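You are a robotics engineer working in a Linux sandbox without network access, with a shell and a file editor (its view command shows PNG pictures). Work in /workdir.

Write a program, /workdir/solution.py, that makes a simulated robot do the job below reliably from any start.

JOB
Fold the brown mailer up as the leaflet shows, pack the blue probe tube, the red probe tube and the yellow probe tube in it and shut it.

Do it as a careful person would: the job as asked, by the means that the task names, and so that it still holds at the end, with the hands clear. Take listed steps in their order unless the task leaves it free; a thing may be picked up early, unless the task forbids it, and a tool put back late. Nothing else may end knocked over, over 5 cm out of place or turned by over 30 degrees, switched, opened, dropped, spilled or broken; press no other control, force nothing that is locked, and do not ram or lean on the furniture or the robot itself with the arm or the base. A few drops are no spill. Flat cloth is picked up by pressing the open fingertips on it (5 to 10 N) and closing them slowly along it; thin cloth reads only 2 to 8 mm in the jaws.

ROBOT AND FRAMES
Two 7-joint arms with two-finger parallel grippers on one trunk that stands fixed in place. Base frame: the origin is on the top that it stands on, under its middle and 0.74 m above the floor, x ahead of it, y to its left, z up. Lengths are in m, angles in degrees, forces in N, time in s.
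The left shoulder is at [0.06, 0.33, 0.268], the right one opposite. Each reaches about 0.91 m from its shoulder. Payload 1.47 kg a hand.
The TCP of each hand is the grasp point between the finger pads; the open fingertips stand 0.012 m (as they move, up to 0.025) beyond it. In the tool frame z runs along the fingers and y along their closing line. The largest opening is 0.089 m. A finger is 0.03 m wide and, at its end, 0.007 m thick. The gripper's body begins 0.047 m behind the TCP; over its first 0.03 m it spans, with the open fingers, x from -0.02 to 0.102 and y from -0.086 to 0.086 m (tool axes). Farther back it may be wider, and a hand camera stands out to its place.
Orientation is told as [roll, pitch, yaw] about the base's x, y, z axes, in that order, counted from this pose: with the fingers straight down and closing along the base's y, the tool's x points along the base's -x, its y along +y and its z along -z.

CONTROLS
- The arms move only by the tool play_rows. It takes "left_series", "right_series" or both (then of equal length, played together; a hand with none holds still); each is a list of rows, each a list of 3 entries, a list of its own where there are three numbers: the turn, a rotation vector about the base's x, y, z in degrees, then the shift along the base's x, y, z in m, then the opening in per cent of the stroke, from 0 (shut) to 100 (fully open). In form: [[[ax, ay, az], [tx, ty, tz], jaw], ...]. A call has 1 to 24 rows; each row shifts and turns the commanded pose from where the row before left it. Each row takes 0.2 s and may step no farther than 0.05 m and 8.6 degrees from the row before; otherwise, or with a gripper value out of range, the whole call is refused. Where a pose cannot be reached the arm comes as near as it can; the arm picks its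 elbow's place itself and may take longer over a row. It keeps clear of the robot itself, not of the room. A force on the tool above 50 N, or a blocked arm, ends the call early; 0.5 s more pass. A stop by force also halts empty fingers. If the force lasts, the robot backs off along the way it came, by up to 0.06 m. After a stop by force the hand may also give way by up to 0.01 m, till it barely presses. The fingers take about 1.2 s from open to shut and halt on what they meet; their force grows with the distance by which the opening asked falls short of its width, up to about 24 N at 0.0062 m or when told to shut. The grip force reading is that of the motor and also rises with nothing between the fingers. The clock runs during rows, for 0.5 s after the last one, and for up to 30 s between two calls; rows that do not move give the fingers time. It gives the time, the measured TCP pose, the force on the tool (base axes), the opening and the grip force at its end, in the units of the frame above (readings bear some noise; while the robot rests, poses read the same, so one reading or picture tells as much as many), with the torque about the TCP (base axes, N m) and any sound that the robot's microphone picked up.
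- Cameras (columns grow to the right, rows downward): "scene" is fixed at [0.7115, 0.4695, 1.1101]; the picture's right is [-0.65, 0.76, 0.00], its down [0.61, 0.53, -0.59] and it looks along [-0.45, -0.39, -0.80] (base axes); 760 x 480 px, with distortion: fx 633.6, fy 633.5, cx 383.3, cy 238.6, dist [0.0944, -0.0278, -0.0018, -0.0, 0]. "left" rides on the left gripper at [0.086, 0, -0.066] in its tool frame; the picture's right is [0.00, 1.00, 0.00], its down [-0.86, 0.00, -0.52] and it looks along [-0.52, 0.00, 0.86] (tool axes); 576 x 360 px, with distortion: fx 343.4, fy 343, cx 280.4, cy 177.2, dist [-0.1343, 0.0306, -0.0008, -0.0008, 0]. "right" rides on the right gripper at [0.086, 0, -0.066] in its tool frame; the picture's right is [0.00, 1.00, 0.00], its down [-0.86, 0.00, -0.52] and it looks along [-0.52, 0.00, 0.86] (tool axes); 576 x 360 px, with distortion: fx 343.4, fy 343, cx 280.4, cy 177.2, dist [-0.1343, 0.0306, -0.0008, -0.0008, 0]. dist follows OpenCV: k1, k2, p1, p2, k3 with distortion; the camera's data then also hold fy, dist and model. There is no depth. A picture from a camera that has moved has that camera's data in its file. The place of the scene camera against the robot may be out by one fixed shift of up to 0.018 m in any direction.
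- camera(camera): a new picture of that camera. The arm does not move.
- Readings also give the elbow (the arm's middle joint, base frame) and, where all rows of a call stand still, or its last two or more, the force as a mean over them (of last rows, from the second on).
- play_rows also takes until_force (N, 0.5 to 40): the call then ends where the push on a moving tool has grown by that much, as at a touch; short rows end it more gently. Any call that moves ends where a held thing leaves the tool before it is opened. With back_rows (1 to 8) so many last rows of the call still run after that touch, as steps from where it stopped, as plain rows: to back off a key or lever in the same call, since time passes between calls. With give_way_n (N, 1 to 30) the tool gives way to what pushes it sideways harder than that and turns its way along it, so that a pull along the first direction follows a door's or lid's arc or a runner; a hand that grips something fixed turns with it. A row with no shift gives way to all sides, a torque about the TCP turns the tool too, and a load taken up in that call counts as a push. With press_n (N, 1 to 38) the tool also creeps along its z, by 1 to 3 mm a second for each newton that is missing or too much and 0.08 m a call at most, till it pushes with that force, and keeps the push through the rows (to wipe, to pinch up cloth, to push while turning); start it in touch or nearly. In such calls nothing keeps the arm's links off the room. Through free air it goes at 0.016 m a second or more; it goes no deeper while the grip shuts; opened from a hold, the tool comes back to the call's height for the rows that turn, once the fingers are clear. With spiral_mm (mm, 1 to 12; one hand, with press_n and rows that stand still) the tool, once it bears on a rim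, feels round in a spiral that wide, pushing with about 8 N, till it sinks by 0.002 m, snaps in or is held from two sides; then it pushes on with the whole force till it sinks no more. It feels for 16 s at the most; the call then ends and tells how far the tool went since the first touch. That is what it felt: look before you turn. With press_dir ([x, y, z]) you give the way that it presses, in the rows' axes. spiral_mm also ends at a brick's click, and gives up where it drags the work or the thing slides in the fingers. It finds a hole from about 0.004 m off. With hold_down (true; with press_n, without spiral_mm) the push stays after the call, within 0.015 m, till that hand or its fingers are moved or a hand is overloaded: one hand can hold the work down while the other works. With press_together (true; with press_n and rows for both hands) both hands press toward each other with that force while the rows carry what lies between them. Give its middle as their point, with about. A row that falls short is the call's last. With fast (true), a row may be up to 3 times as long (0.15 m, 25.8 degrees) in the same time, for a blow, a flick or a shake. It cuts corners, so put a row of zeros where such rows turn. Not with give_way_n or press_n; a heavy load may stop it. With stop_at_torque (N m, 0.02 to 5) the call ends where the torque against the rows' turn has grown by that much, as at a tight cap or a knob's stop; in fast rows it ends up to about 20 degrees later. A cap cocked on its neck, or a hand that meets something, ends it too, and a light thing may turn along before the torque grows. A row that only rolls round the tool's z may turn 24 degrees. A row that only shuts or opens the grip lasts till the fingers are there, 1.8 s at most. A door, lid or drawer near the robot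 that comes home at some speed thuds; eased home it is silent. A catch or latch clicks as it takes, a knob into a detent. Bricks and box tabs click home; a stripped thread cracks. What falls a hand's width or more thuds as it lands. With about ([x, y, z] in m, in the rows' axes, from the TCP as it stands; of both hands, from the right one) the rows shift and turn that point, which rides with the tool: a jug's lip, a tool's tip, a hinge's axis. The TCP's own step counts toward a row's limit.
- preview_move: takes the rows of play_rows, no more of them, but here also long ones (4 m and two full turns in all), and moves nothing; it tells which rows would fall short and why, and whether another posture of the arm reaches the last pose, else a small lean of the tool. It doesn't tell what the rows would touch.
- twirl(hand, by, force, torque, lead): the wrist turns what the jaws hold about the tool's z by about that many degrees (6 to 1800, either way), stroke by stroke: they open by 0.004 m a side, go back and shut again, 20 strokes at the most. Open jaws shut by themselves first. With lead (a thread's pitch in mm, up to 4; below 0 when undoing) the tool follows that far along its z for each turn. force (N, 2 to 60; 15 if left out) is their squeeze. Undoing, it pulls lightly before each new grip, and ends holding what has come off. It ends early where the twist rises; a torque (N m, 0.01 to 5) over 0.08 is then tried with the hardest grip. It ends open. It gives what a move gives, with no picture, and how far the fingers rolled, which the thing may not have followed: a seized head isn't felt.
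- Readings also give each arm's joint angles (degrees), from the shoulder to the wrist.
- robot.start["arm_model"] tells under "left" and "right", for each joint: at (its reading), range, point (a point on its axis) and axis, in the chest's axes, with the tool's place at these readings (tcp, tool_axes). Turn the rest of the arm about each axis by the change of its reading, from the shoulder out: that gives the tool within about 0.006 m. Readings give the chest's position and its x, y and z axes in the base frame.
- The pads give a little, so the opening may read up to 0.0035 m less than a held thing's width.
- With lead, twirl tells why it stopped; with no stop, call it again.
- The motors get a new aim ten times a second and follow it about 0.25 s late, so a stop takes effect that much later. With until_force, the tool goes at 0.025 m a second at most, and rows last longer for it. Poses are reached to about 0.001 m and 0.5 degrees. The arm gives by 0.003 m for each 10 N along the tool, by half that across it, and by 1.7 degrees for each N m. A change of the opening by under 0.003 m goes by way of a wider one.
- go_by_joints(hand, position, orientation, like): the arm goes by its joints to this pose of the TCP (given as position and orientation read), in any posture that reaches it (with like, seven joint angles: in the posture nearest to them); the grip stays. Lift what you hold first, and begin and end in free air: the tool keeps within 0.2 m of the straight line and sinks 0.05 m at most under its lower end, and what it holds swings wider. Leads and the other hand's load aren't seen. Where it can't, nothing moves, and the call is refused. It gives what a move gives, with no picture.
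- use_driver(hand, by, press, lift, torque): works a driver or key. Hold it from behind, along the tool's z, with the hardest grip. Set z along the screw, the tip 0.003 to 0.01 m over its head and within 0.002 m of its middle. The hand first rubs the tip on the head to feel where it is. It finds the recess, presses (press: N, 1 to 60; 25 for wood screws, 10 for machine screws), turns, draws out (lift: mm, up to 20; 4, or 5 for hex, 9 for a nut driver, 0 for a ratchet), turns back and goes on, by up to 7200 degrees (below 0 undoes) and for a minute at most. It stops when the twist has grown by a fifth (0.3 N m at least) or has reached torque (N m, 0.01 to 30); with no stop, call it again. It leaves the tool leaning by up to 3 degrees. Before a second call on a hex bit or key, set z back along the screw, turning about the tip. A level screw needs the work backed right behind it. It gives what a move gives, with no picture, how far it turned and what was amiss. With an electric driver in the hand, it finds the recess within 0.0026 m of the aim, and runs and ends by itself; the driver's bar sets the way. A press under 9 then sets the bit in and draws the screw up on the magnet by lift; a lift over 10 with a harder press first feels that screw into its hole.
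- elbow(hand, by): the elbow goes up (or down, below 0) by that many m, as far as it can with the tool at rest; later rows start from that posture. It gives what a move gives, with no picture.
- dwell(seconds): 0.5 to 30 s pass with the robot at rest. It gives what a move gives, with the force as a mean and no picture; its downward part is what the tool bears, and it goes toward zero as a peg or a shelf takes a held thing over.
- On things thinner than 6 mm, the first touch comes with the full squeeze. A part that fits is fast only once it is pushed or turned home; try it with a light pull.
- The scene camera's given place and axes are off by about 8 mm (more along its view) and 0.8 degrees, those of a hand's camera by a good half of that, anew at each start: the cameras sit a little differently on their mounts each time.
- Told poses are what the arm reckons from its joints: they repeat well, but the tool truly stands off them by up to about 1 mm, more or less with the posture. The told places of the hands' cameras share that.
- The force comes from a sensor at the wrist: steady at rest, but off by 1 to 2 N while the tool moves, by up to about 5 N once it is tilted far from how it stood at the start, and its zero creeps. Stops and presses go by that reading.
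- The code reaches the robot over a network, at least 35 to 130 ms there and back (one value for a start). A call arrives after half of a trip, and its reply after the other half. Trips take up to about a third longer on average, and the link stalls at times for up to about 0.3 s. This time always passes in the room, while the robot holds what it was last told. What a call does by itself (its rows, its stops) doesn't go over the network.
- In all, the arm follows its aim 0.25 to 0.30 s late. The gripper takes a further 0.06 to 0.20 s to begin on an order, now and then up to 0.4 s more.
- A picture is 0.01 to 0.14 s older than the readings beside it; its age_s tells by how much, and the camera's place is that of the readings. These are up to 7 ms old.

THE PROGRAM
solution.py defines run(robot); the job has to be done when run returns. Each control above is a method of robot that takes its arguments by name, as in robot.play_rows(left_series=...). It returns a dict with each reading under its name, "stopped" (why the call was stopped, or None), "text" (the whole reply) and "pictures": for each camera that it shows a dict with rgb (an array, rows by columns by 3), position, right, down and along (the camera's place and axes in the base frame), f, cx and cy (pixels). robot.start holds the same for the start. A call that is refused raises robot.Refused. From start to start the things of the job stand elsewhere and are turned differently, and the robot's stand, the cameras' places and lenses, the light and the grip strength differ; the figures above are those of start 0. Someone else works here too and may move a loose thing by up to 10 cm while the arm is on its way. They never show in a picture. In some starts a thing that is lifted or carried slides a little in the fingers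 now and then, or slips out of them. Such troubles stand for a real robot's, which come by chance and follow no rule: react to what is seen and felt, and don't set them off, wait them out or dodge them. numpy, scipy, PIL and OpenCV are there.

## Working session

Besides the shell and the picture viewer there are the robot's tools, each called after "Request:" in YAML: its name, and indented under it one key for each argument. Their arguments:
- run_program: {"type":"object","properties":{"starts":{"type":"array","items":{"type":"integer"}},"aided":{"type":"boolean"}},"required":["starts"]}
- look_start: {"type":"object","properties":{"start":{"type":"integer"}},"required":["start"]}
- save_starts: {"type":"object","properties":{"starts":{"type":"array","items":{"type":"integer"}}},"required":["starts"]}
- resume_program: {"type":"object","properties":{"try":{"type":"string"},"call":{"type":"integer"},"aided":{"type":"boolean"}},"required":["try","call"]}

Start 0 reads:
time_s: 0.0
left_position: [0.3895, 0.0393, 0.3258]
left_orientation: [0.0, 0.0, 0.0]
left_contact_force: [0.0, 0.0, 0.0]
left_ft_torque: [0.0, 0.0, 0.0]
left_opening: 0.0888
left_gripper_force: 0.0
left_joint angles: [32.5, -7.9, 8.3, 109.3, 1.1, 78.4, -139.6]
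left_elbow: [0.0661, 0.3179, 0.5652]
right_position: [0.4823, -0.3103, 0.2319]
right_orientation: [0.0, 0.0, 0.0]
right_contact_force: [0.0, 0.0, 0.0]
right_ft_torque: [0.0, 0.0, 0.0]
right_opening: 0.0888
right_gripper_force: 0.1
right_joint angles: [82.0, -30.7, -68.8, 124.3, -30.3, 70.5, -152.7]
right_elbow: [0.09, -0.4688, 0.53]
chest position: [0.0, -0.0001, 0.268]
chest axes: [[1.0, -0.0002, 0.0], [0.0002, 1.0, 0.0], [0.0, 0.0, 1.0]]
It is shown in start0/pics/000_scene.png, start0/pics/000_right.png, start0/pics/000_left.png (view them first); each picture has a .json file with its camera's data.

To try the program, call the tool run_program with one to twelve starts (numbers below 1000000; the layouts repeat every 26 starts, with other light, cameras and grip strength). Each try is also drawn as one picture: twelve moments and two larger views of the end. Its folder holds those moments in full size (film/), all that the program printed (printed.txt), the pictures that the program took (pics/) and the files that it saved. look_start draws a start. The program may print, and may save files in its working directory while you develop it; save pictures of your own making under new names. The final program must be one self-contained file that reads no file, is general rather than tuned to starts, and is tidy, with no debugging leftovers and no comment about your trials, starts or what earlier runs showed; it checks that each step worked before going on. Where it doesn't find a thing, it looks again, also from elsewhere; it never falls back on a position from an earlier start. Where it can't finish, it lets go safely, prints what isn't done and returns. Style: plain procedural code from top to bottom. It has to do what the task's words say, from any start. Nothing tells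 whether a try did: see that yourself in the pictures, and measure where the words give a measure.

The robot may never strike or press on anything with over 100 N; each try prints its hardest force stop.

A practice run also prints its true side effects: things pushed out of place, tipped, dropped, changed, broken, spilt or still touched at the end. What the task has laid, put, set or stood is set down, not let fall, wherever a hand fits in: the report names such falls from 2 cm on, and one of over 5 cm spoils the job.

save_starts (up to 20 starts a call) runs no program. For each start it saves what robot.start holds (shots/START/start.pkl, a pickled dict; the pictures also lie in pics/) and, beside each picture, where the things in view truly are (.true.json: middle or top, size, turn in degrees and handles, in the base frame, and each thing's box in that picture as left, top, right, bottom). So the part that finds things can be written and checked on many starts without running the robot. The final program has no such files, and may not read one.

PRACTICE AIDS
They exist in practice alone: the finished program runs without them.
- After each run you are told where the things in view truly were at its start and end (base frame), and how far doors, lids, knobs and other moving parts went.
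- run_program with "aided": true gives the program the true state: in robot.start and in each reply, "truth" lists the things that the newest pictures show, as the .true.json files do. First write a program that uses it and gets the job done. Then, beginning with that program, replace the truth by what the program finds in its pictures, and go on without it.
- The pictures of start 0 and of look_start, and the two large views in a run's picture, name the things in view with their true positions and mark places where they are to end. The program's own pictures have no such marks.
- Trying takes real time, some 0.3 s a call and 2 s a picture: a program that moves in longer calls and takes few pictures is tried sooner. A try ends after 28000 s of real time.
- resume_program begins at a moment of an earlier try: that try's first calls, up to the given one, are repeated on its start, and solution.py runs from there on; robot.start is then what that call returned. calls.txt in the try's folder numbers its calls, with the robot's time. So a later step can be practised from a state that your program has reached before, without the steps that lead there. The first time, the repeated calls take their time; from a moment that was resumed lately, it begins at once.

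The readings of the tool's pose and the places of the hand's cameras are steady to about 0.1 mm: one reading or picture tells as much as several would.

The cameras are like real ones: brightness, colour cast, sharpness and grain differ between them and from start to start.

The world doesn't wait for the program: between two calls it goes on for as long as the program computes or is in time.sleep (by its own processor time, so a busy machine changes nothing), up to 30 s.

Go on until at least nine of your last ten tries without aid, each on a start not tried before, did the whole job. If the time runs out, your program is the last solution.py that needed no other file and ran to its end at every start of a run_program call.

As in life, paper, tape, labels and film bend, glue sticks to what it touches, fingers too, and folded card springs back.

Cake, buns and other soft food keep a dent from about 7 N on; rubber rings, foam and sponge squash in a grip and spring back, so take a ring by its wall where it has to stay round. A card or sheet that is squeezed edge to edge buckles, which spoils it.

```bash
cd /workdir; ls -laR . | head -50; cat start0/pics/*.json; nproc; free -g; python3 -V
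```

```text
.:
total 16
drwxr-xr-x  4 agent agent 4096 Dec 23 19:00 .
drwxr-xr-x 22 root  root  4096 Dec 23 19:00 ..
drwxr-xr-x  2 agent agent 4096 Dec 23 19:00 pics
drwxr-xr-x  3 agent agent 4096 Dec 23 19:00 start0

./pics:
total 8
drwxr-xr-x 2 agent agent 4096 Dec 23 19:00 .
drwxr-xr-x 4 agent agent 4096 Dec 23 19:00 ..

./start0:
total 12
drwxr-xr-x 3 agent agent 4096 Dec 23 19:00 .
drwxr-xr-x 4 agent agent 4096 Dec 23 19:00 ..
drwxr-xr-x 2 agent agent 4096 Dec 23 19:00 pics

./start0/pics:
total 1084
drwxr-xr-x 2 agent agent   4096 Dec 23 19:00 .
drwxr-xr-x 3 agent agent   4096 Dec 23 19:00 ..
-rw-r--r-- 1 agent agent    275 Jan  1  1970 000_left.json
-rw-r--r-- 1 agent agent 291100 Jan  1  1970 000_left.png
-rw-r--r-- 1 agent agent    277 Jan  1  1970 000_right.json
-rw-r--r-- 1 agent agent 277569 Jan  1  1970 000_right.png
-rw-r--r-- 1 agent agent    275 Jan  1  1970 000_scene.json
-rw-r--r-- 1 agent agent 514181 Jan  1  1970 000_scene.png
{"position": [0.3033, 0.0395, 0.3922], "right": [-0.0009, 1.0, -0.0003], "down": [0.8557, 0.001, 0.5175], "along": [0.5175, 0.0002, -0.8557], "f": 343.4, "cx": 280.4, "cy": 177.2, "fy": 343.0, "dist": [-0.1343, 0.0306, -0.0008, -0.0008, 0], "model": "radial", "age_s": 0.039}{"position": [0.3953, -0.3105, 0.2978], "right": [-0.0006, 1.0, -0.0003], "down": [0.8558, 0.0007, 0.5172], "along": [0.5172, 0.0001, -0.8558], "f": 343.4, "cx": 280.4, "cy": 177.2, "fy": 343.0, "dist": [-0.1343, 0.0306, -0.0008, -0.0008, 0], "model": "radial", "age_s": 0.039}{"position": [0.7115, 0.4695, 1.1101], "right": [-0.6545, 0.7561, 0.0], "down": [0.6081, 0.5264, -0.5942], "along": [-0.4493, -0.3889, -0.8043], "f": 633.6, "cx": 383.3, "cy": 238.6, "fy": 633.5, "dist": [0.0944, -0.0278, -0.0018, -0.0, 0], "model": "radial", "age_s": 0.104}2
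               total        used        free      shared  buff/cache   available
Mem:               3           0           3           0           0           3
Swap:              0           0           0
Python 3.13.15
```

View /workdir/start0/pics/000_scene.png

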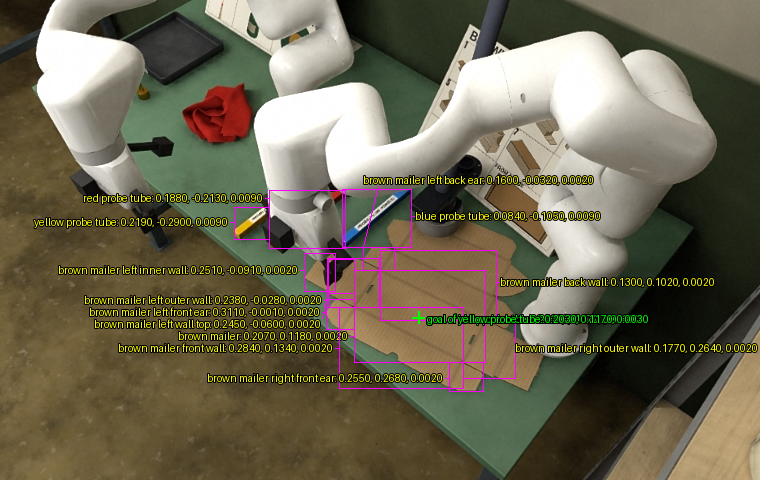

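View /workdir/start0/pics/000_left.png

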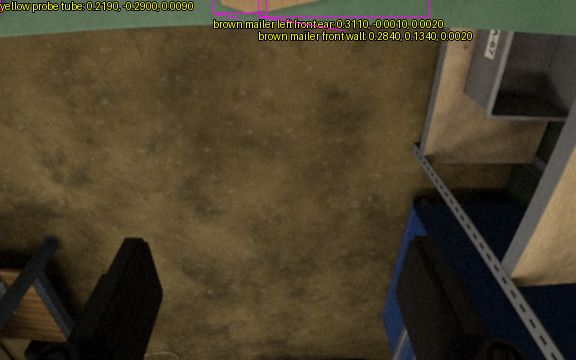

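View /workdir/start0/pics/000_right.png

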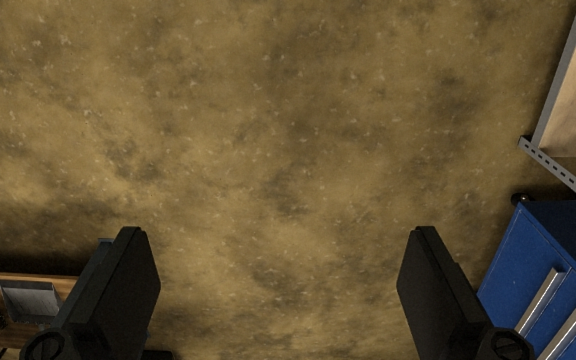

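Request:
save_starts:
  starts: [0,1,2,3,4,5,6,7,8,9,10,11,12,13,14,15,16,17,18,19]

```text
shots/0: start.pkl, pics/000_scene.true.json, pics/000_right.true.json, pics/000_left.true.json
shots/1: start.pkl, pics/000_scene.true.json, pics/000_right.true.json, pics/000_left.true.json
shots/2: start.pkl, pics/000_scene.true.json, pics/000_right.true.json, pics/000_left.true.json
shots/3: start.pkl, pics/000_scene.true.json, pics/000_right.true.json, pics/000_left.true.json
shots/4: start.pkl, pics/000_scene.true.json, pics/000_right.true.json, pics/000_left.true.json
shots/5: start.pkl, pics/000_scene.true.json, pics/000_right.true.json, pics/000_left.true.json
shots/6: start.pkl, pics/000_scene.true.json, pics/000_right.true.json, pics/000_left.true.json
shots/7: start.pkl, pics/000_scene.true.json, pics/000_right.true.json, pics/000_left.true.json
shots/8: start.pkl, pics/000_scene.true.json, pics/000_right.true.json, pics/000_left.true.json
shots/9: start.pkl, pics/000_scene.true.json, pics/000_right.true.json, pics/000_left.true.json
shots/10: start.pkl, pics/000_scene.true.json, pics/000_right.true.json, pics/000_left.true.json
shots/11: start.pkl, pics/000_scene.true.json, pics/000_right.true.json, pics/000_left.true.json
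shots/12: start.pkl, pics/000_scene.true.json, pics/000_right.true.json, pics/000_left.true.json
shots/13: start.pkl, pics/000_scene.true.json, pics/000_right.true.json, pics/000_left.true.json
shots/14: start.pkl, pics/000_scene.true.json, pics/000_right.true.json, pics/000_left.true.json
shots/15: start.pkl, pics/000_scene.true.json, pics/000_right.true.json, pics/000_left.true.json
shots/16: start.pkl, pics/000_scene.true.json, pics/000_right.true.json, pics/000_left.true.json
shots/17: start.pkl, pics/000_scene.true.json, pics/000_right.true.json, pics/000_left.true.json
shots/18: start.pkl, pics/000_scene.true.json, pics/000_right.true.json, pics/000_left.true.json
shots/19: start.pkl, pics/000_scene.true.json, pics/000_right.true.json, pics/000_left.true.json
```

Request:
save_starts:
  starts: [20,21,22,23,24,25]

```text
shots/20: start.pkl, pics/000_scene.true.json, pics/000_right.true.json, pics/000_left.true.json
shots/21: start.pkl, pics/000_scene.true.json, pics/000_right.true.json, pics/000_left.true.json
shots/22: start.pkl, pics/000_scene.true.json, pics/000_right.true.json, pics/000_left.true.json
shots/23: start.pkl, pics/000_scene.true.json, pics/000_right.true.json, pics/000_left.true.json
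shots/24: start.pkl, pics/000_scene.true.json, pics/000_right.true.json, pics/000_left.true.json
shots/25: start.pkl, pics/000_scene.true.json, pics/000_right.true.json, pics/000_left.true.json
```

```bash
cd /workdir; ls -R shots/0; cat shots/0/pics/000_scene.true.json; echo; python3 -c "
import pickle
d=pickle.load(open('shots/0/start.pkl','rb'))
for k,v in d.items():
    if k=='pictures':
        for c,p in v.items(): print(c,{a:(b if a!='rgb' else b.shape) for a,b in p.items()})
    else: print(k,':',v)
"; pip list 2>/dev/null
```

```text
shots/0:
pics
start.pkl

shots/0/pics:
000_left.json
000_left.png
000_left.true.json
000_right.json
000_right.png
000_right.true.json
000_scene.json
000_scene.png
000_scene.true.json
{"time_s": 0.0, "things": [{"name": "brown mailer", "centre": [0.207, 0.118, 0.002], "size": [0.238, 0.098, 0.003], "yaw": 102.0, "tilt": 0, "foot_top_z": [0.0, 0.003], "box": [354, 270, 485, 362]}, {"name": "blue probe tube", "centre": [0.084, -0.105, 0.009], "size": [0.204, 0.018, 0.018], "yaw": 178.0, "tilt": 0, "foot_top_z": [0.0, 0.018], "box": [342, 189, 411, 247]}, {"name": "brown mailer inside", "top": [0.203, 0.117, 0.003], "size": [0.194, 0.071], "yaw": 102.0}, {"name": "red probe tube", "centre": [0.188, -0.213, 0.009], "size": [0.204, 0.018, 0.018], "yaw": 176.0, "tilt": 0, "foot_top_z": [0.0, 0.018], "box": [269, 190, 345, 248]}, {"name": "yellow probe tube", "centre": [0.219, -0.29, 0.009], "size": [0.204, 0.018, 0.018], "yaw": -180.0, "tilt": 0, "foot_top_z": [0.0, 0.018], "box": [234, 207, 269, 239]}, {"name": "brown mailer left front ear", "centre": [0.311, -0.001, 0.002], "handles": [[0.31, -0.017, 0.002]], "moves": "turns", "axis": [-0.98, -0.2, 0.0], "pivot": [0.309, 0.021, 0.002], "now": -0.0, "shut_open": [90.0, 0.0], "box": [326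, 299, 354, 329]}, {"name": "brown mailer front wall", "centre": [0.284, 0.134, 0.002], "moves": "turns", "axis": [0.2, -0.98, 0.0], "pivot": [0.255, 0.128, 0.002], "now": 0.0, "shut_open": [90.0, 0.0], "box": [339, 307, 463, 388]}, {"name": "brown mailer left outer wall", "centre": [0.238, -0.028, 0.002], "moves": "turns", "axis": [-0.98, -0.2, 0.0], "pivot": [0.232, 0.001, 0.002], "now": -0.0, "shut_open": [90.0, 0.0], "box": [328, 258, 379, 307]}, {"name": "brown mailer left wall top", "centre": [0.245, -0.06, 0.002], "moves": "turns", "axis": [-0.98, -0.2, 0.0], "pivot": [0.244, -0.056, 0.002], "now": -0.0, "shut_open": [90.0, 0.0], "box": [327, 259, 354, 293]}, {"name": "brown mailer left inner wall", "centre": [0.251, -0.091, 0.002], "handles": [[0.255, -0.112, 0.002]], "moves": "turns", "axis": [-0.98, -0.2, 0.0], "pivot": [0.245, -0.063, 0.002], "now": 0.0, "shut_open": [90.0, 0.0], "box": [304, 253, 335, 291]}, {"name": "brown mailer left back ear", "centre": [0.16, -0.032, 0.002], "handles": [[0.167, -0.047, 0.002]], "moves": "turns", "axis": [-0.98, -0.2, 0.0], "pivot": [0.154, -0.012, 0.002], "now": 0.0, "shut_open": [90.0, 0.0], "box": [363, 247, 394, 270]}, {"name": "brown mailer right front ear", "centre": [0.255, 0.268, 0.002], "handles": [[0.248, 0.283, 0.002]], "moves": "turns", "axis": [0.98, 0.2, 0.0], "pivot": [0.261, 0.248, 0.002], "now": -0.0, "shut_open": [90.0, 0.0], "box": [449, 362, 483, 391]}, {"name": "brown mailer back wall", "centre": [0.13, 0.102, 0.002], "moves": "turns", "axis": [-0.2, 0.98, 0.0], "pivot": [0.159, 0.108, 0.002], "now": -0.0, "shut_open": [90.0, 0.0], "box": [380, 250, 496, 320]}, {"name": "brown mailer right outer wall", "centre": [0.177, 0.264, 0.002], "moves": "turns", "axis": [0.98, 0.2, 0.0], "pivot": [0.183, 0.235,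 0.002], "now": -0.0, "shut_open": [90.0, 0.0], "box": [463, 321, 515, 378]}]}
stopped : None
text : time_s: 0.0
left_position: [0.3895, 0.0393, 0.3258]
left_orientation: [0.0, 0.0, 0.0]
left_contact_force: [0.0, 0.0, 0.0]
left_ft_torque: [0.0, 0.0, 0.0]
left_opening: 0.0888
left_gripper_force: 0.0
left_joint angles: [32.5, -7.9, 8.3, 109.3, 1.1, 78.4, -139.6]
left_elbow: [0.0661, 0.3179, 0.5652]
right_position: [0.4823, -0.3103, 0.2319]
right_orientation: [0.0, 0.0, 0.0]
right_contact_force: [0.0, 0.0, 0.0]
right_ft_torque: [0.0, 0.0, 0.0]
right_opening: 0.0888
right_gripper_force: 0.1
right_joint angles: [82.0, -30.7, -68.8, 124.3, -30.3, 70.5, -152.7]
right_elbow: [0.09, -0.4688, 0.53]
chest position: [0.0, -0.0001, 0.268]
chest axes: [[1.0, -0.0002, 0.0], [0.0002, 1.0, 0.0], [0.0, 0.0, 1.0]]
time_s : 0.0
left_position : [0.3895, 0.0393, 0.3258]
left_orientation : [0.0, 0.0, 0.0]
left_contact_force : [0.0, 0.0, 0.0]
left_ft_torque : [0.0, 0.0, 0.0]
left_opening : 0.0888
left_gripper_force : 0.0
left_joint angles : [32.5, -7.9, 8.3, 109.3, 1.1, 78.4, -139.6]
left_elbow : [0.0661, 0.3179, 0.5652]
right_position : [0.4823, -0.3103, 0.2319]
right_orientation : [0.0, 0.0, 0.0]
right_contact_force : [0.0, 0.0, 0.0]
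right_ft_torque : [0.0, 0.0, 0.0]
right_opening : 0.0888
right_gripper_force : 0.1
right_joint angles : [82.0, -30.7, -68.8, 124.3, -30.3, 70.5, -152.7]
right_elbow : [0.09, -0.4688, 0.53]
chest position : [0.0, -0.0001, 0.268]
chest axes : [[1.0, -0.0002, 0.0], [0.0002, 1.0, 0.0], [0.0, 0.0, 1.0]]
scene {'position': array([0.7115, 0.4695, 1.1101]), 'right': array([-0.6545,  0.7561,  0.    ]), 'down': array([ 0.6081,  0.5264, -0.5942]), 'along': array([-0.4493, -0.3889, -0.8043]), 'f': 633.6, 'cx': 383.3, 'cy': 238.6, 'fy': 633.5, 'dist': array([ 0.0944, -0.0278, -0.0018, -0.    ,  0.    ]), 'model': 'radial', 'age_s': 0.104, 'rgb': (480, 760, 3)}
right {'position': array([ 0.3953, -0.3105,  0.2978]), 'right': array([-6.e-04,  1.e+00, -3.e-04]), 'down': array([8.558e-01, 7.000e-04, 5.172e-01]), 'along': array([ 5.172e-01,  1.000e-04, -8.558e-01]), 'f': 343.4, 'cx': 280.4, 'cy': 177.2, 'fy': 343.0, 'dist': array([-0.1343,  0.0306, -0.0008, -0.0008,  0.    ]), 'model': 'radial', 'age_s': 0.039, 'rgb': (360, 576, 3)}
left {'position': array([0.3033, 0.0395, 0.3922]), 'right': array([-9.e-04,  1.e+00, -3.e-04]), 'down': array([0.8557, 0.001 , 0.5175]), 'along': array([ 5.175e-01,  2.000e-04, -8.557e-01]), 'f': 343.4, 'cx': 280.4, 'cy': 177.2, 'fy': 343.0, 'dist': array([-0.1343,  0.0306, -0.0008, -0.0008,  0.    ]), 'model': 'radial', 'age_s': 0.039, 'rgb': (360, 576, 3)}
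arm_model : {'left': {'at': [32.49, -7.87, 8.26, 109.32, 1.15, 78.44, -139.57], 'range': [[-175.0, 175.0], [-116.0, 118.0], [-175.0, 175.0], [-3.0, 181.0], [-175.0, 175.0], [-95.0, 178.0], [-175.0, 175.0]], 'point': [[0.06, 0.33, 0.0], [0.06, 0.33, 0.0], [0.0262, 0.3515, 0.2903], [0.0655, 0.3175, 0.2974], [0.3317, 0.0886, 0.3048], [0.3317, 0.0886, 0.3048], [0.3896, 0.0393, 0.2078]], 'axis': [[0.0, 0.0, -1.0], [0.5372, 0.8435, 0.0], [0.1154, -0.0735, -0.9906], [0.6516, 0.7583, 0.0197], [-0.7457, 0.6356, 0.2], [0.6487, 0.761, 0.0], [-0.0003, 0.0002, 1.0]], 'slides': [False, False, False, False, False, False, False], 'tcp': [0.3896, 0.0392, 0.058], 'tool_axes': [[-1.0, 0.0002, -0.0003], [0.0002, 1.0, -0.0002], [0.0003, -0.0002, -1.0]]}, 'right': {'at': [82.01, -30.66, -68.79, 124.34, -30.29, 70.55, -152.69], 'range': [[-175.0, 175.0], [-116.0, 118.0], [-175.0, 175.0], [-3.0, 181.0], [-175.0, 175.0], [-95.0, 178.0], [-175.0, 175.0]], 'point': [[0.06, -0.33, 0.0], [0.06, -0.33, 0.0], [0.0392, -0.478, 0.2521], [0.09, -0.4686, 0.2618], [0.4147, -0.3451, 0.2108], [0.4147, -0.3451, 0.2108], [0.4823, -0.3102, 0.1138]], 'axis': [[0.0, 0.0, 1.0], [-0.9903, 0.139, 0.0], [-0.0709, -0.5051, 0.8602], [-0.2467, 0.8444, 0.4755], [0.838, 0.4323, -0.3329], [-0.4585, 0.8887, -0.0002], [0.0002, -0.0001, -1.0]], 'slides': [False, False, False, False, False, False, False], 'tcp': [0.4823, -0.3102, -0.036], 'tool_axes': [[-1.0, 0.0003, -0.0002], [0.0003, 1.0, -0.0001], [0.0002, -0.0001, -1.0]]}}
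```

View /workdir/shots/0/pics/000_scene.png

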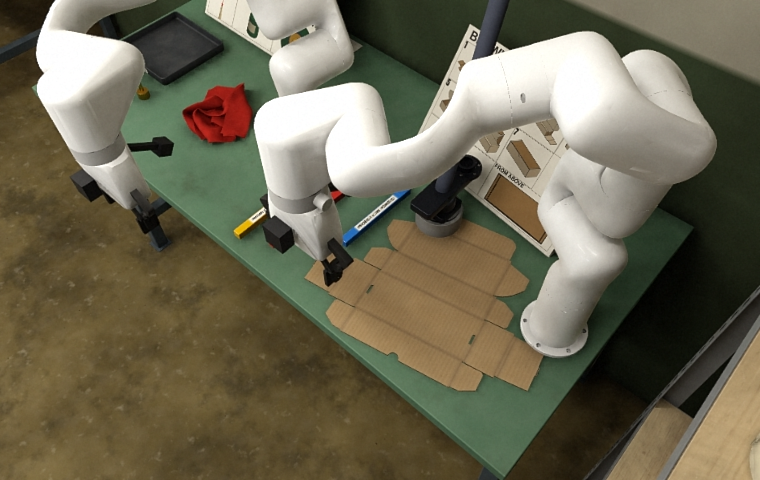

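```bash
cd /workdir; mkdir -p v; python3 -c "
from PIL import Image, ImageDraw
for k in range(3):
    im=Image.new('RGB',(760*3,480*3))
    for i in range(9):
        s=k*9+i
        if s>25: break
        a=Image.open(f'shots/{s}/pics/000_scene.png'); ImageDraw.Draw(a).text((5,5),str(s),fill='yellow',font_size=24)
        im.paste(a,(760*(i%3),480*(i//3)))
    im.save(f'v/m{k}.jpg',quality=88)
"; python3 -c "
import json
for s in range(26):
    t=json.load(open(f'/workdir/shots/{s}/pics/000_scene.true.json'))['things']
    print(s,[(x['name'].replace(' probe tube',''),x.get('centre',x.get('top'))[:2],x['size'],x['yaw']) for x in t if 'size' in x])
"
```

```text
0 [('brown mailer', [0.207, 0.118], [0.238, 0.098, 0.003], 102.0), ('blue', [0.084, -0.105], [0.204, 0.018, 0.018], 178.0), ('brown mailer inside', [0.203, 0.117], [0.194, 0.071], 102.0), ('red', [0.188, -0.213], [0.204, 0.018, 0.018], 176.0), ('yellow', [0.219, -0.29], [0.204, 0.018, 0.018], -180.0)]
1 [('brown mailer', [0.317, 0.208], [0.238, 0.098, 0.003], 91.0), ('blue', [0.21, -0.09], [0.204, 0.018, 0.018], 161.0), ('brown mailer inside', [0.313, 0.208], [0.194, 0.071], 91.0), ('red', [0.244, -0.163], [0.204, 0.018, 0.018], -177.0), ('yellow', [0.109, -0.205], [0.204, 0.018, 0.018], 178.0)]
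2 [('brown mailer', [0.23, 0.277], [0.238, 0.098, 0.003], 74.0), ('blue', [0.26, -0.003], [0.204, 0.018, 0.018], -171.0), ('brown mailer inside', [0.226, 0.278], [0.194, 0.071], 74.0), ('red', [0.14, -0.073], [0.204, 0.018, 0.018], -173.0), ('yellow', [0.234, -0.202], [0.204, 0.018, 0.018], 156.0)]
3 [('brown mailer', [0.235, 0.157], [0.238, 0.098, 0.003], 95.0), ('blue', [0.075, -0.072], [0.204, 0.018, 0.018], 179.0), ('brown mailer inside', [0.231, 0.157], [0.194, 0.071], 95.0), ('red', [0.234, -0.173], [0.204, 0.018, 0.018], -155.0), ('yellow', [0.205, -0.264], [0.204, 0.018, 0.018], -174.0)]
4 [('brown mailer', [0.184, 0.163], [0.238, 0.098, 0.003], 89.0), ('blue', [0.136, -0.116], [0.204, 0.018, 0.018], 162.0), ('brown mailer inside', [0.18, 0.163], [0.194, 0.071], 89.0), ('red', [0.109, -0.197], [0.204, 0.018, 0.018], 180.0), ('yellow', [0.152, -0.24], [0.204, 0.018, 0.018], -177.0)]
5 [('brown mailer', [0.27, 0.134], [0.238, 0.098, 0.003], 90.0), ('blue', [0.093, -0.12], [0.204, 0.018, 0.018], -179.0), ('red', [0.178, -0.173], [0.204, 0.018, 0.018], 173.0), ('yellow', [0.231, -0.255], [0.204, 0.018, 0.018], 178.0)]
6 [('brown mailer', [0.256, 0.165], [0.238, 0.098, 0.003], 122.0), ('blue', [0.174, -0.09], [0.204, 0.018, 0.018], -172.0), ('red', [0.253, -0.156], [0.204, 0.018, 0.018], -170.0), ('yellow', [0.256, -0.253], [0.204, 0.018, 0.018], -162.0)]
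7 [('brown mailer', [0.256, 0.184], [0.238, 0.098, 0.003], 83.0), ('blue', [0.195, -0.108], [0.204, 0.018, 0.018], 179.0), ('brown mailer inside', [0.252, 0.184], [0.194, 0.071], 83.0), ('red', [0.155, -0.16], [0.204, 0.018, 0.018], 174.0), ('yellow', [0.163, -0.238], [0.204, 0.018, 0.018], 170.0)]
8 [('brown mailer', [0.243, 0.173], [0.238, 0.098, 0.003], 65.0), ('blue', [0.22, -0.078], [0.204, 0.018, 0.018], -154.0), ('brown mailer inside', [0.239, 0.175], [0.194, 0.071], 65.0), ('red', [0.209, -0.163], [0.204, 0.018, 0.018], 179.0), ('yellow', [0.251, -0.243], [0.204, 0.018, 0.018], -165.0)]
9 [('brown mailer', [0.222, 0.214], [0.238, 0.098, 0.003], 100.0), ('blue', [0.168, -0.084], [0.204, 0.018, 0.018], -167.0), ('brown mailer inside', [0.218, 0.213], [0.194, 0.071], 100.0), ('red', [0.136, -0.161], [0.204, 0.018, 0.018], 180.0), ('yellow', [0.179, -0.237], [0.204, 0.018, 0.018], -170.0)]
10 [('brown mailer', [0.279, 0.094], [0.238, 0.098, 0.003], 88.0), ('blue', [0.107, -0.112], [0.204, 0.018, 0.018], 170.0), ('brown mailer inside', [0.275, 0.094], [0.194, 0.071], 88.0), ('red', [0.091, -0.179], [0.204, 0.018, 0.018], 173.0), ('yellow', [0.199, -0.264], [0.204, 0.018, 0.018], -179.0)]
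11 [('brown mailer', [0.188, 0.224], [0.238, 0.098, 0.003], 100.0), ('blue', [0.164, -0.038], [0.204, 0.018, 0.018], 166.0), ('brown mailer inside', [0.184, 0.223], [0.194, 0.071], 100.0), ('red', [0.144, -0.133], [0.204, 0.018, 0.018], 169.0), ('yellow', [0.135, -0.239], [0.204, 0.018, 0.018], 169.0)]
12 [('brown mailer', [0.222, 0.214], [0.238, 0.098, 0.003], 99.0), ('blue', [0.205, -0.058], [0.204, 0.018, 0.018], -177.0), ('brown mailer inside', [0.218, 0.213], [0.194, 0.071], 99.0), ('red', [0.057, -0.114], [0.204, 0.018, 0.018], 175.0), ('yellow', [0.084, -0.177], [0.204, 0.018, 0.018], 178.0)]
13 [('brown mailer', [0.213, 0.135], [0.238, 0.098, 0.003], 61.0), ('blue', [0.176, -0.109], [0.204, 0.018, 0.018], -178.0), ('brown mailer inside', [0.209, 0.137], [0.194, 0.071], 61.0), ('red', [0.184, -0.163], [0.204, 0.018, 0.018], -177.0), ('yellow', [0.188, -0.251], [0.204, 0.018, 0.018], 178.0)]
14 [('brown mailer', [0.23, 0.164], [0.238, 0.098, 0.003], 65.0), ('blue', [0.227, -0.124], [0.204, 0.018, 0.018], -180.0), ('brown mailer inside', [0.227, 0.165], [0.194, 0.071], 65.0), ('red', [0.211, -0.166], [0.204, 0.018, 0.018], -180.0), ('yellow', [0.135, -0.216], [0.204, 0.018, 0.018], 176.0)]
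15 [('brown mailer', [0.219, 0.167], [0.238, 0.098, 0.003], 57.0), ('blue', [0.234, -0.066], [0.204, 0.018, 0.018], -147.0), ('brown mailer inside', [0.216, 0.169], [0.194, 0.071], 57.0), ('red', [0.175, -0.166], [0.204, 0.018, 0.018], -179.0), ('yellow', [0.206, -0.229], [0.204, 0.018, 0.018], -174.0)]
16 [('brown mailer', [0.232, 0.162], [0.238, 0.098, 0.003], 85.0), ('blue', [0.173, -0.105], [0.204, 0.018, 0.018], 174.0), ('brown mailer inside', [0.228, 0.162], [0.194, 0.071], 85.0), ('red', [0.125, -0.156], [0.204, 0.018, 0.018], 180.0), ('yellow', [0.136, -0.213], [0.204, 0.018, 0.018], 168.0)]
17 [('brown mailer', [0.192, 0.214], [0.238, 0.098, 0.003], 78.0), ('blue', [0.037, -0.095], [0.204, 0.018, 0.018], 177.0), ('brown mailer inside', [0.188, 0.215], [0.194, 0.071], 78.0), ('red', [0.095, -0.153], [0.204, 0.018, 0.018], 177.0), ('yellow', [0.133, -0.226], [0.204, 0.018, 0.018], 171.0)]
18 [('brown mailer', [0.222, 0.152], [0.238, 0.098, 0.003], 91.0), ('blue', [0.24, -0.108], [0.204, 0.018, 0.018], 179.0), ('brown mailer inside', [0.218, 0.152], [0.194, 0.071], 91.0), ('red', [0.177, -0.148], [0.204, 0.018, 0.018], -179.0), ('yellow', [0.208, -0.235], [0.204, 0.018, 0.018], 156.0)]
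19 [('brown mailer', [0.235, 0.196], [0.238, 0.098, 0.003], 75.0), ('blue', [0.184, -0.106], [0.204, 0.018, 0.018], -175.0), ('brown mailer inside', [0.231, 0.197], [0.194, 0.071], 75.0), ('red', [0.097, -0.161], [0.204, 0.018, 0.018], 178.0), ('yellow', [0.056, -0.205], [0.204, 0.018, 0.018], 180.0)]
20 [('brown mailer', [0.166, 0.147], [0.238, 0.098, 0.003], 99.0), ('blue', [0.14, -0.108], [0.204, 0.018, 0.018], 179.0), ('red', [0.097, -0.17], [0.204, 0.018, 0.018], 178.0), ('yellow', [0.141, -0.239], [0.204, 0.018, 0.018], 177.0)]
21 [('brown mailer', [0.2, 0.184], [0.238, 0.098, 0.003], 74.0), ('blue', [0.13, -0.103], [0.204, 0.018, 0.018], -176.0), ('brown mailer inside', [0.196, 0.185], [0.194, 0.071], 74.0), ('red', [0.035, -0.153], [0.204, 0.018, 0.018], -179.0), ('yellow', [0.046, -0.198], [0.204, 0.018, 0.018], -180.0)]
22 [('brown mailer', [0.162, 0.161], [0.238, 0.098, 0.003], 91.0), ('blue', [0.216, -0.107], [0.204, 0.018, 0.018], -172.0), ('brown mailer inside', [0.158, 0.161], [0.194, 0.071], 91.0), ('red', [0.19, -0.158], [0.204, 0.018, 0.018], 178.0), ('yellow', [0.161, -0.257], [0.204, 0.018, 0.018], 180.0)]
23 [('brown mailer', [0.27, 0.193], [0.238, 0.098, 0.003], 91.0), ('blue', [0.227, -0.08], [0.204, 0.018, 0.018], 173.0), ('brown mailer inside', [0.266, 0.193], [0.194, 0.071], 91.0), ('red', [0.227, -0.146], [0.204, 0.018, 0.018], 178.0), ('yellow', [0.233, -0.197], [0.204, 0.018, 0.018], -173.0)]
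24 [('brown mailer', [0.181, 0.149], [0.238, 0.098, 0.003], 100.0), ('blue', [0.19, -0.108], [0.204, 0.018, 0.018], 179.0), ('brown mailer inside', [0.177, 0.148], [0.194, 0.071], 100.0), ('red', [0.138, -0.168], [0.204, 0.018, 0.018], 177.0), ('yellow', [0.113, -0.221], [0.204, 0.018, 0.018], -179.0)]
25 [('brown mailer', [0.286, 0.176], [0.238, 0.098, 0.003], 66.0), ('blue', [0.256, -0.095], [0.204, 0.018, 0.018], -172.0), ('brown mailer inside', [0.282, 0.178], [0.194, 0.071], 66.0), ('red', [0.235, -0.166], [0.204, 0.018, 0.018], -177.0), ('yellow', [0.231, -0.22], [0.204, 0.018, 0.018], -173.0)]
```

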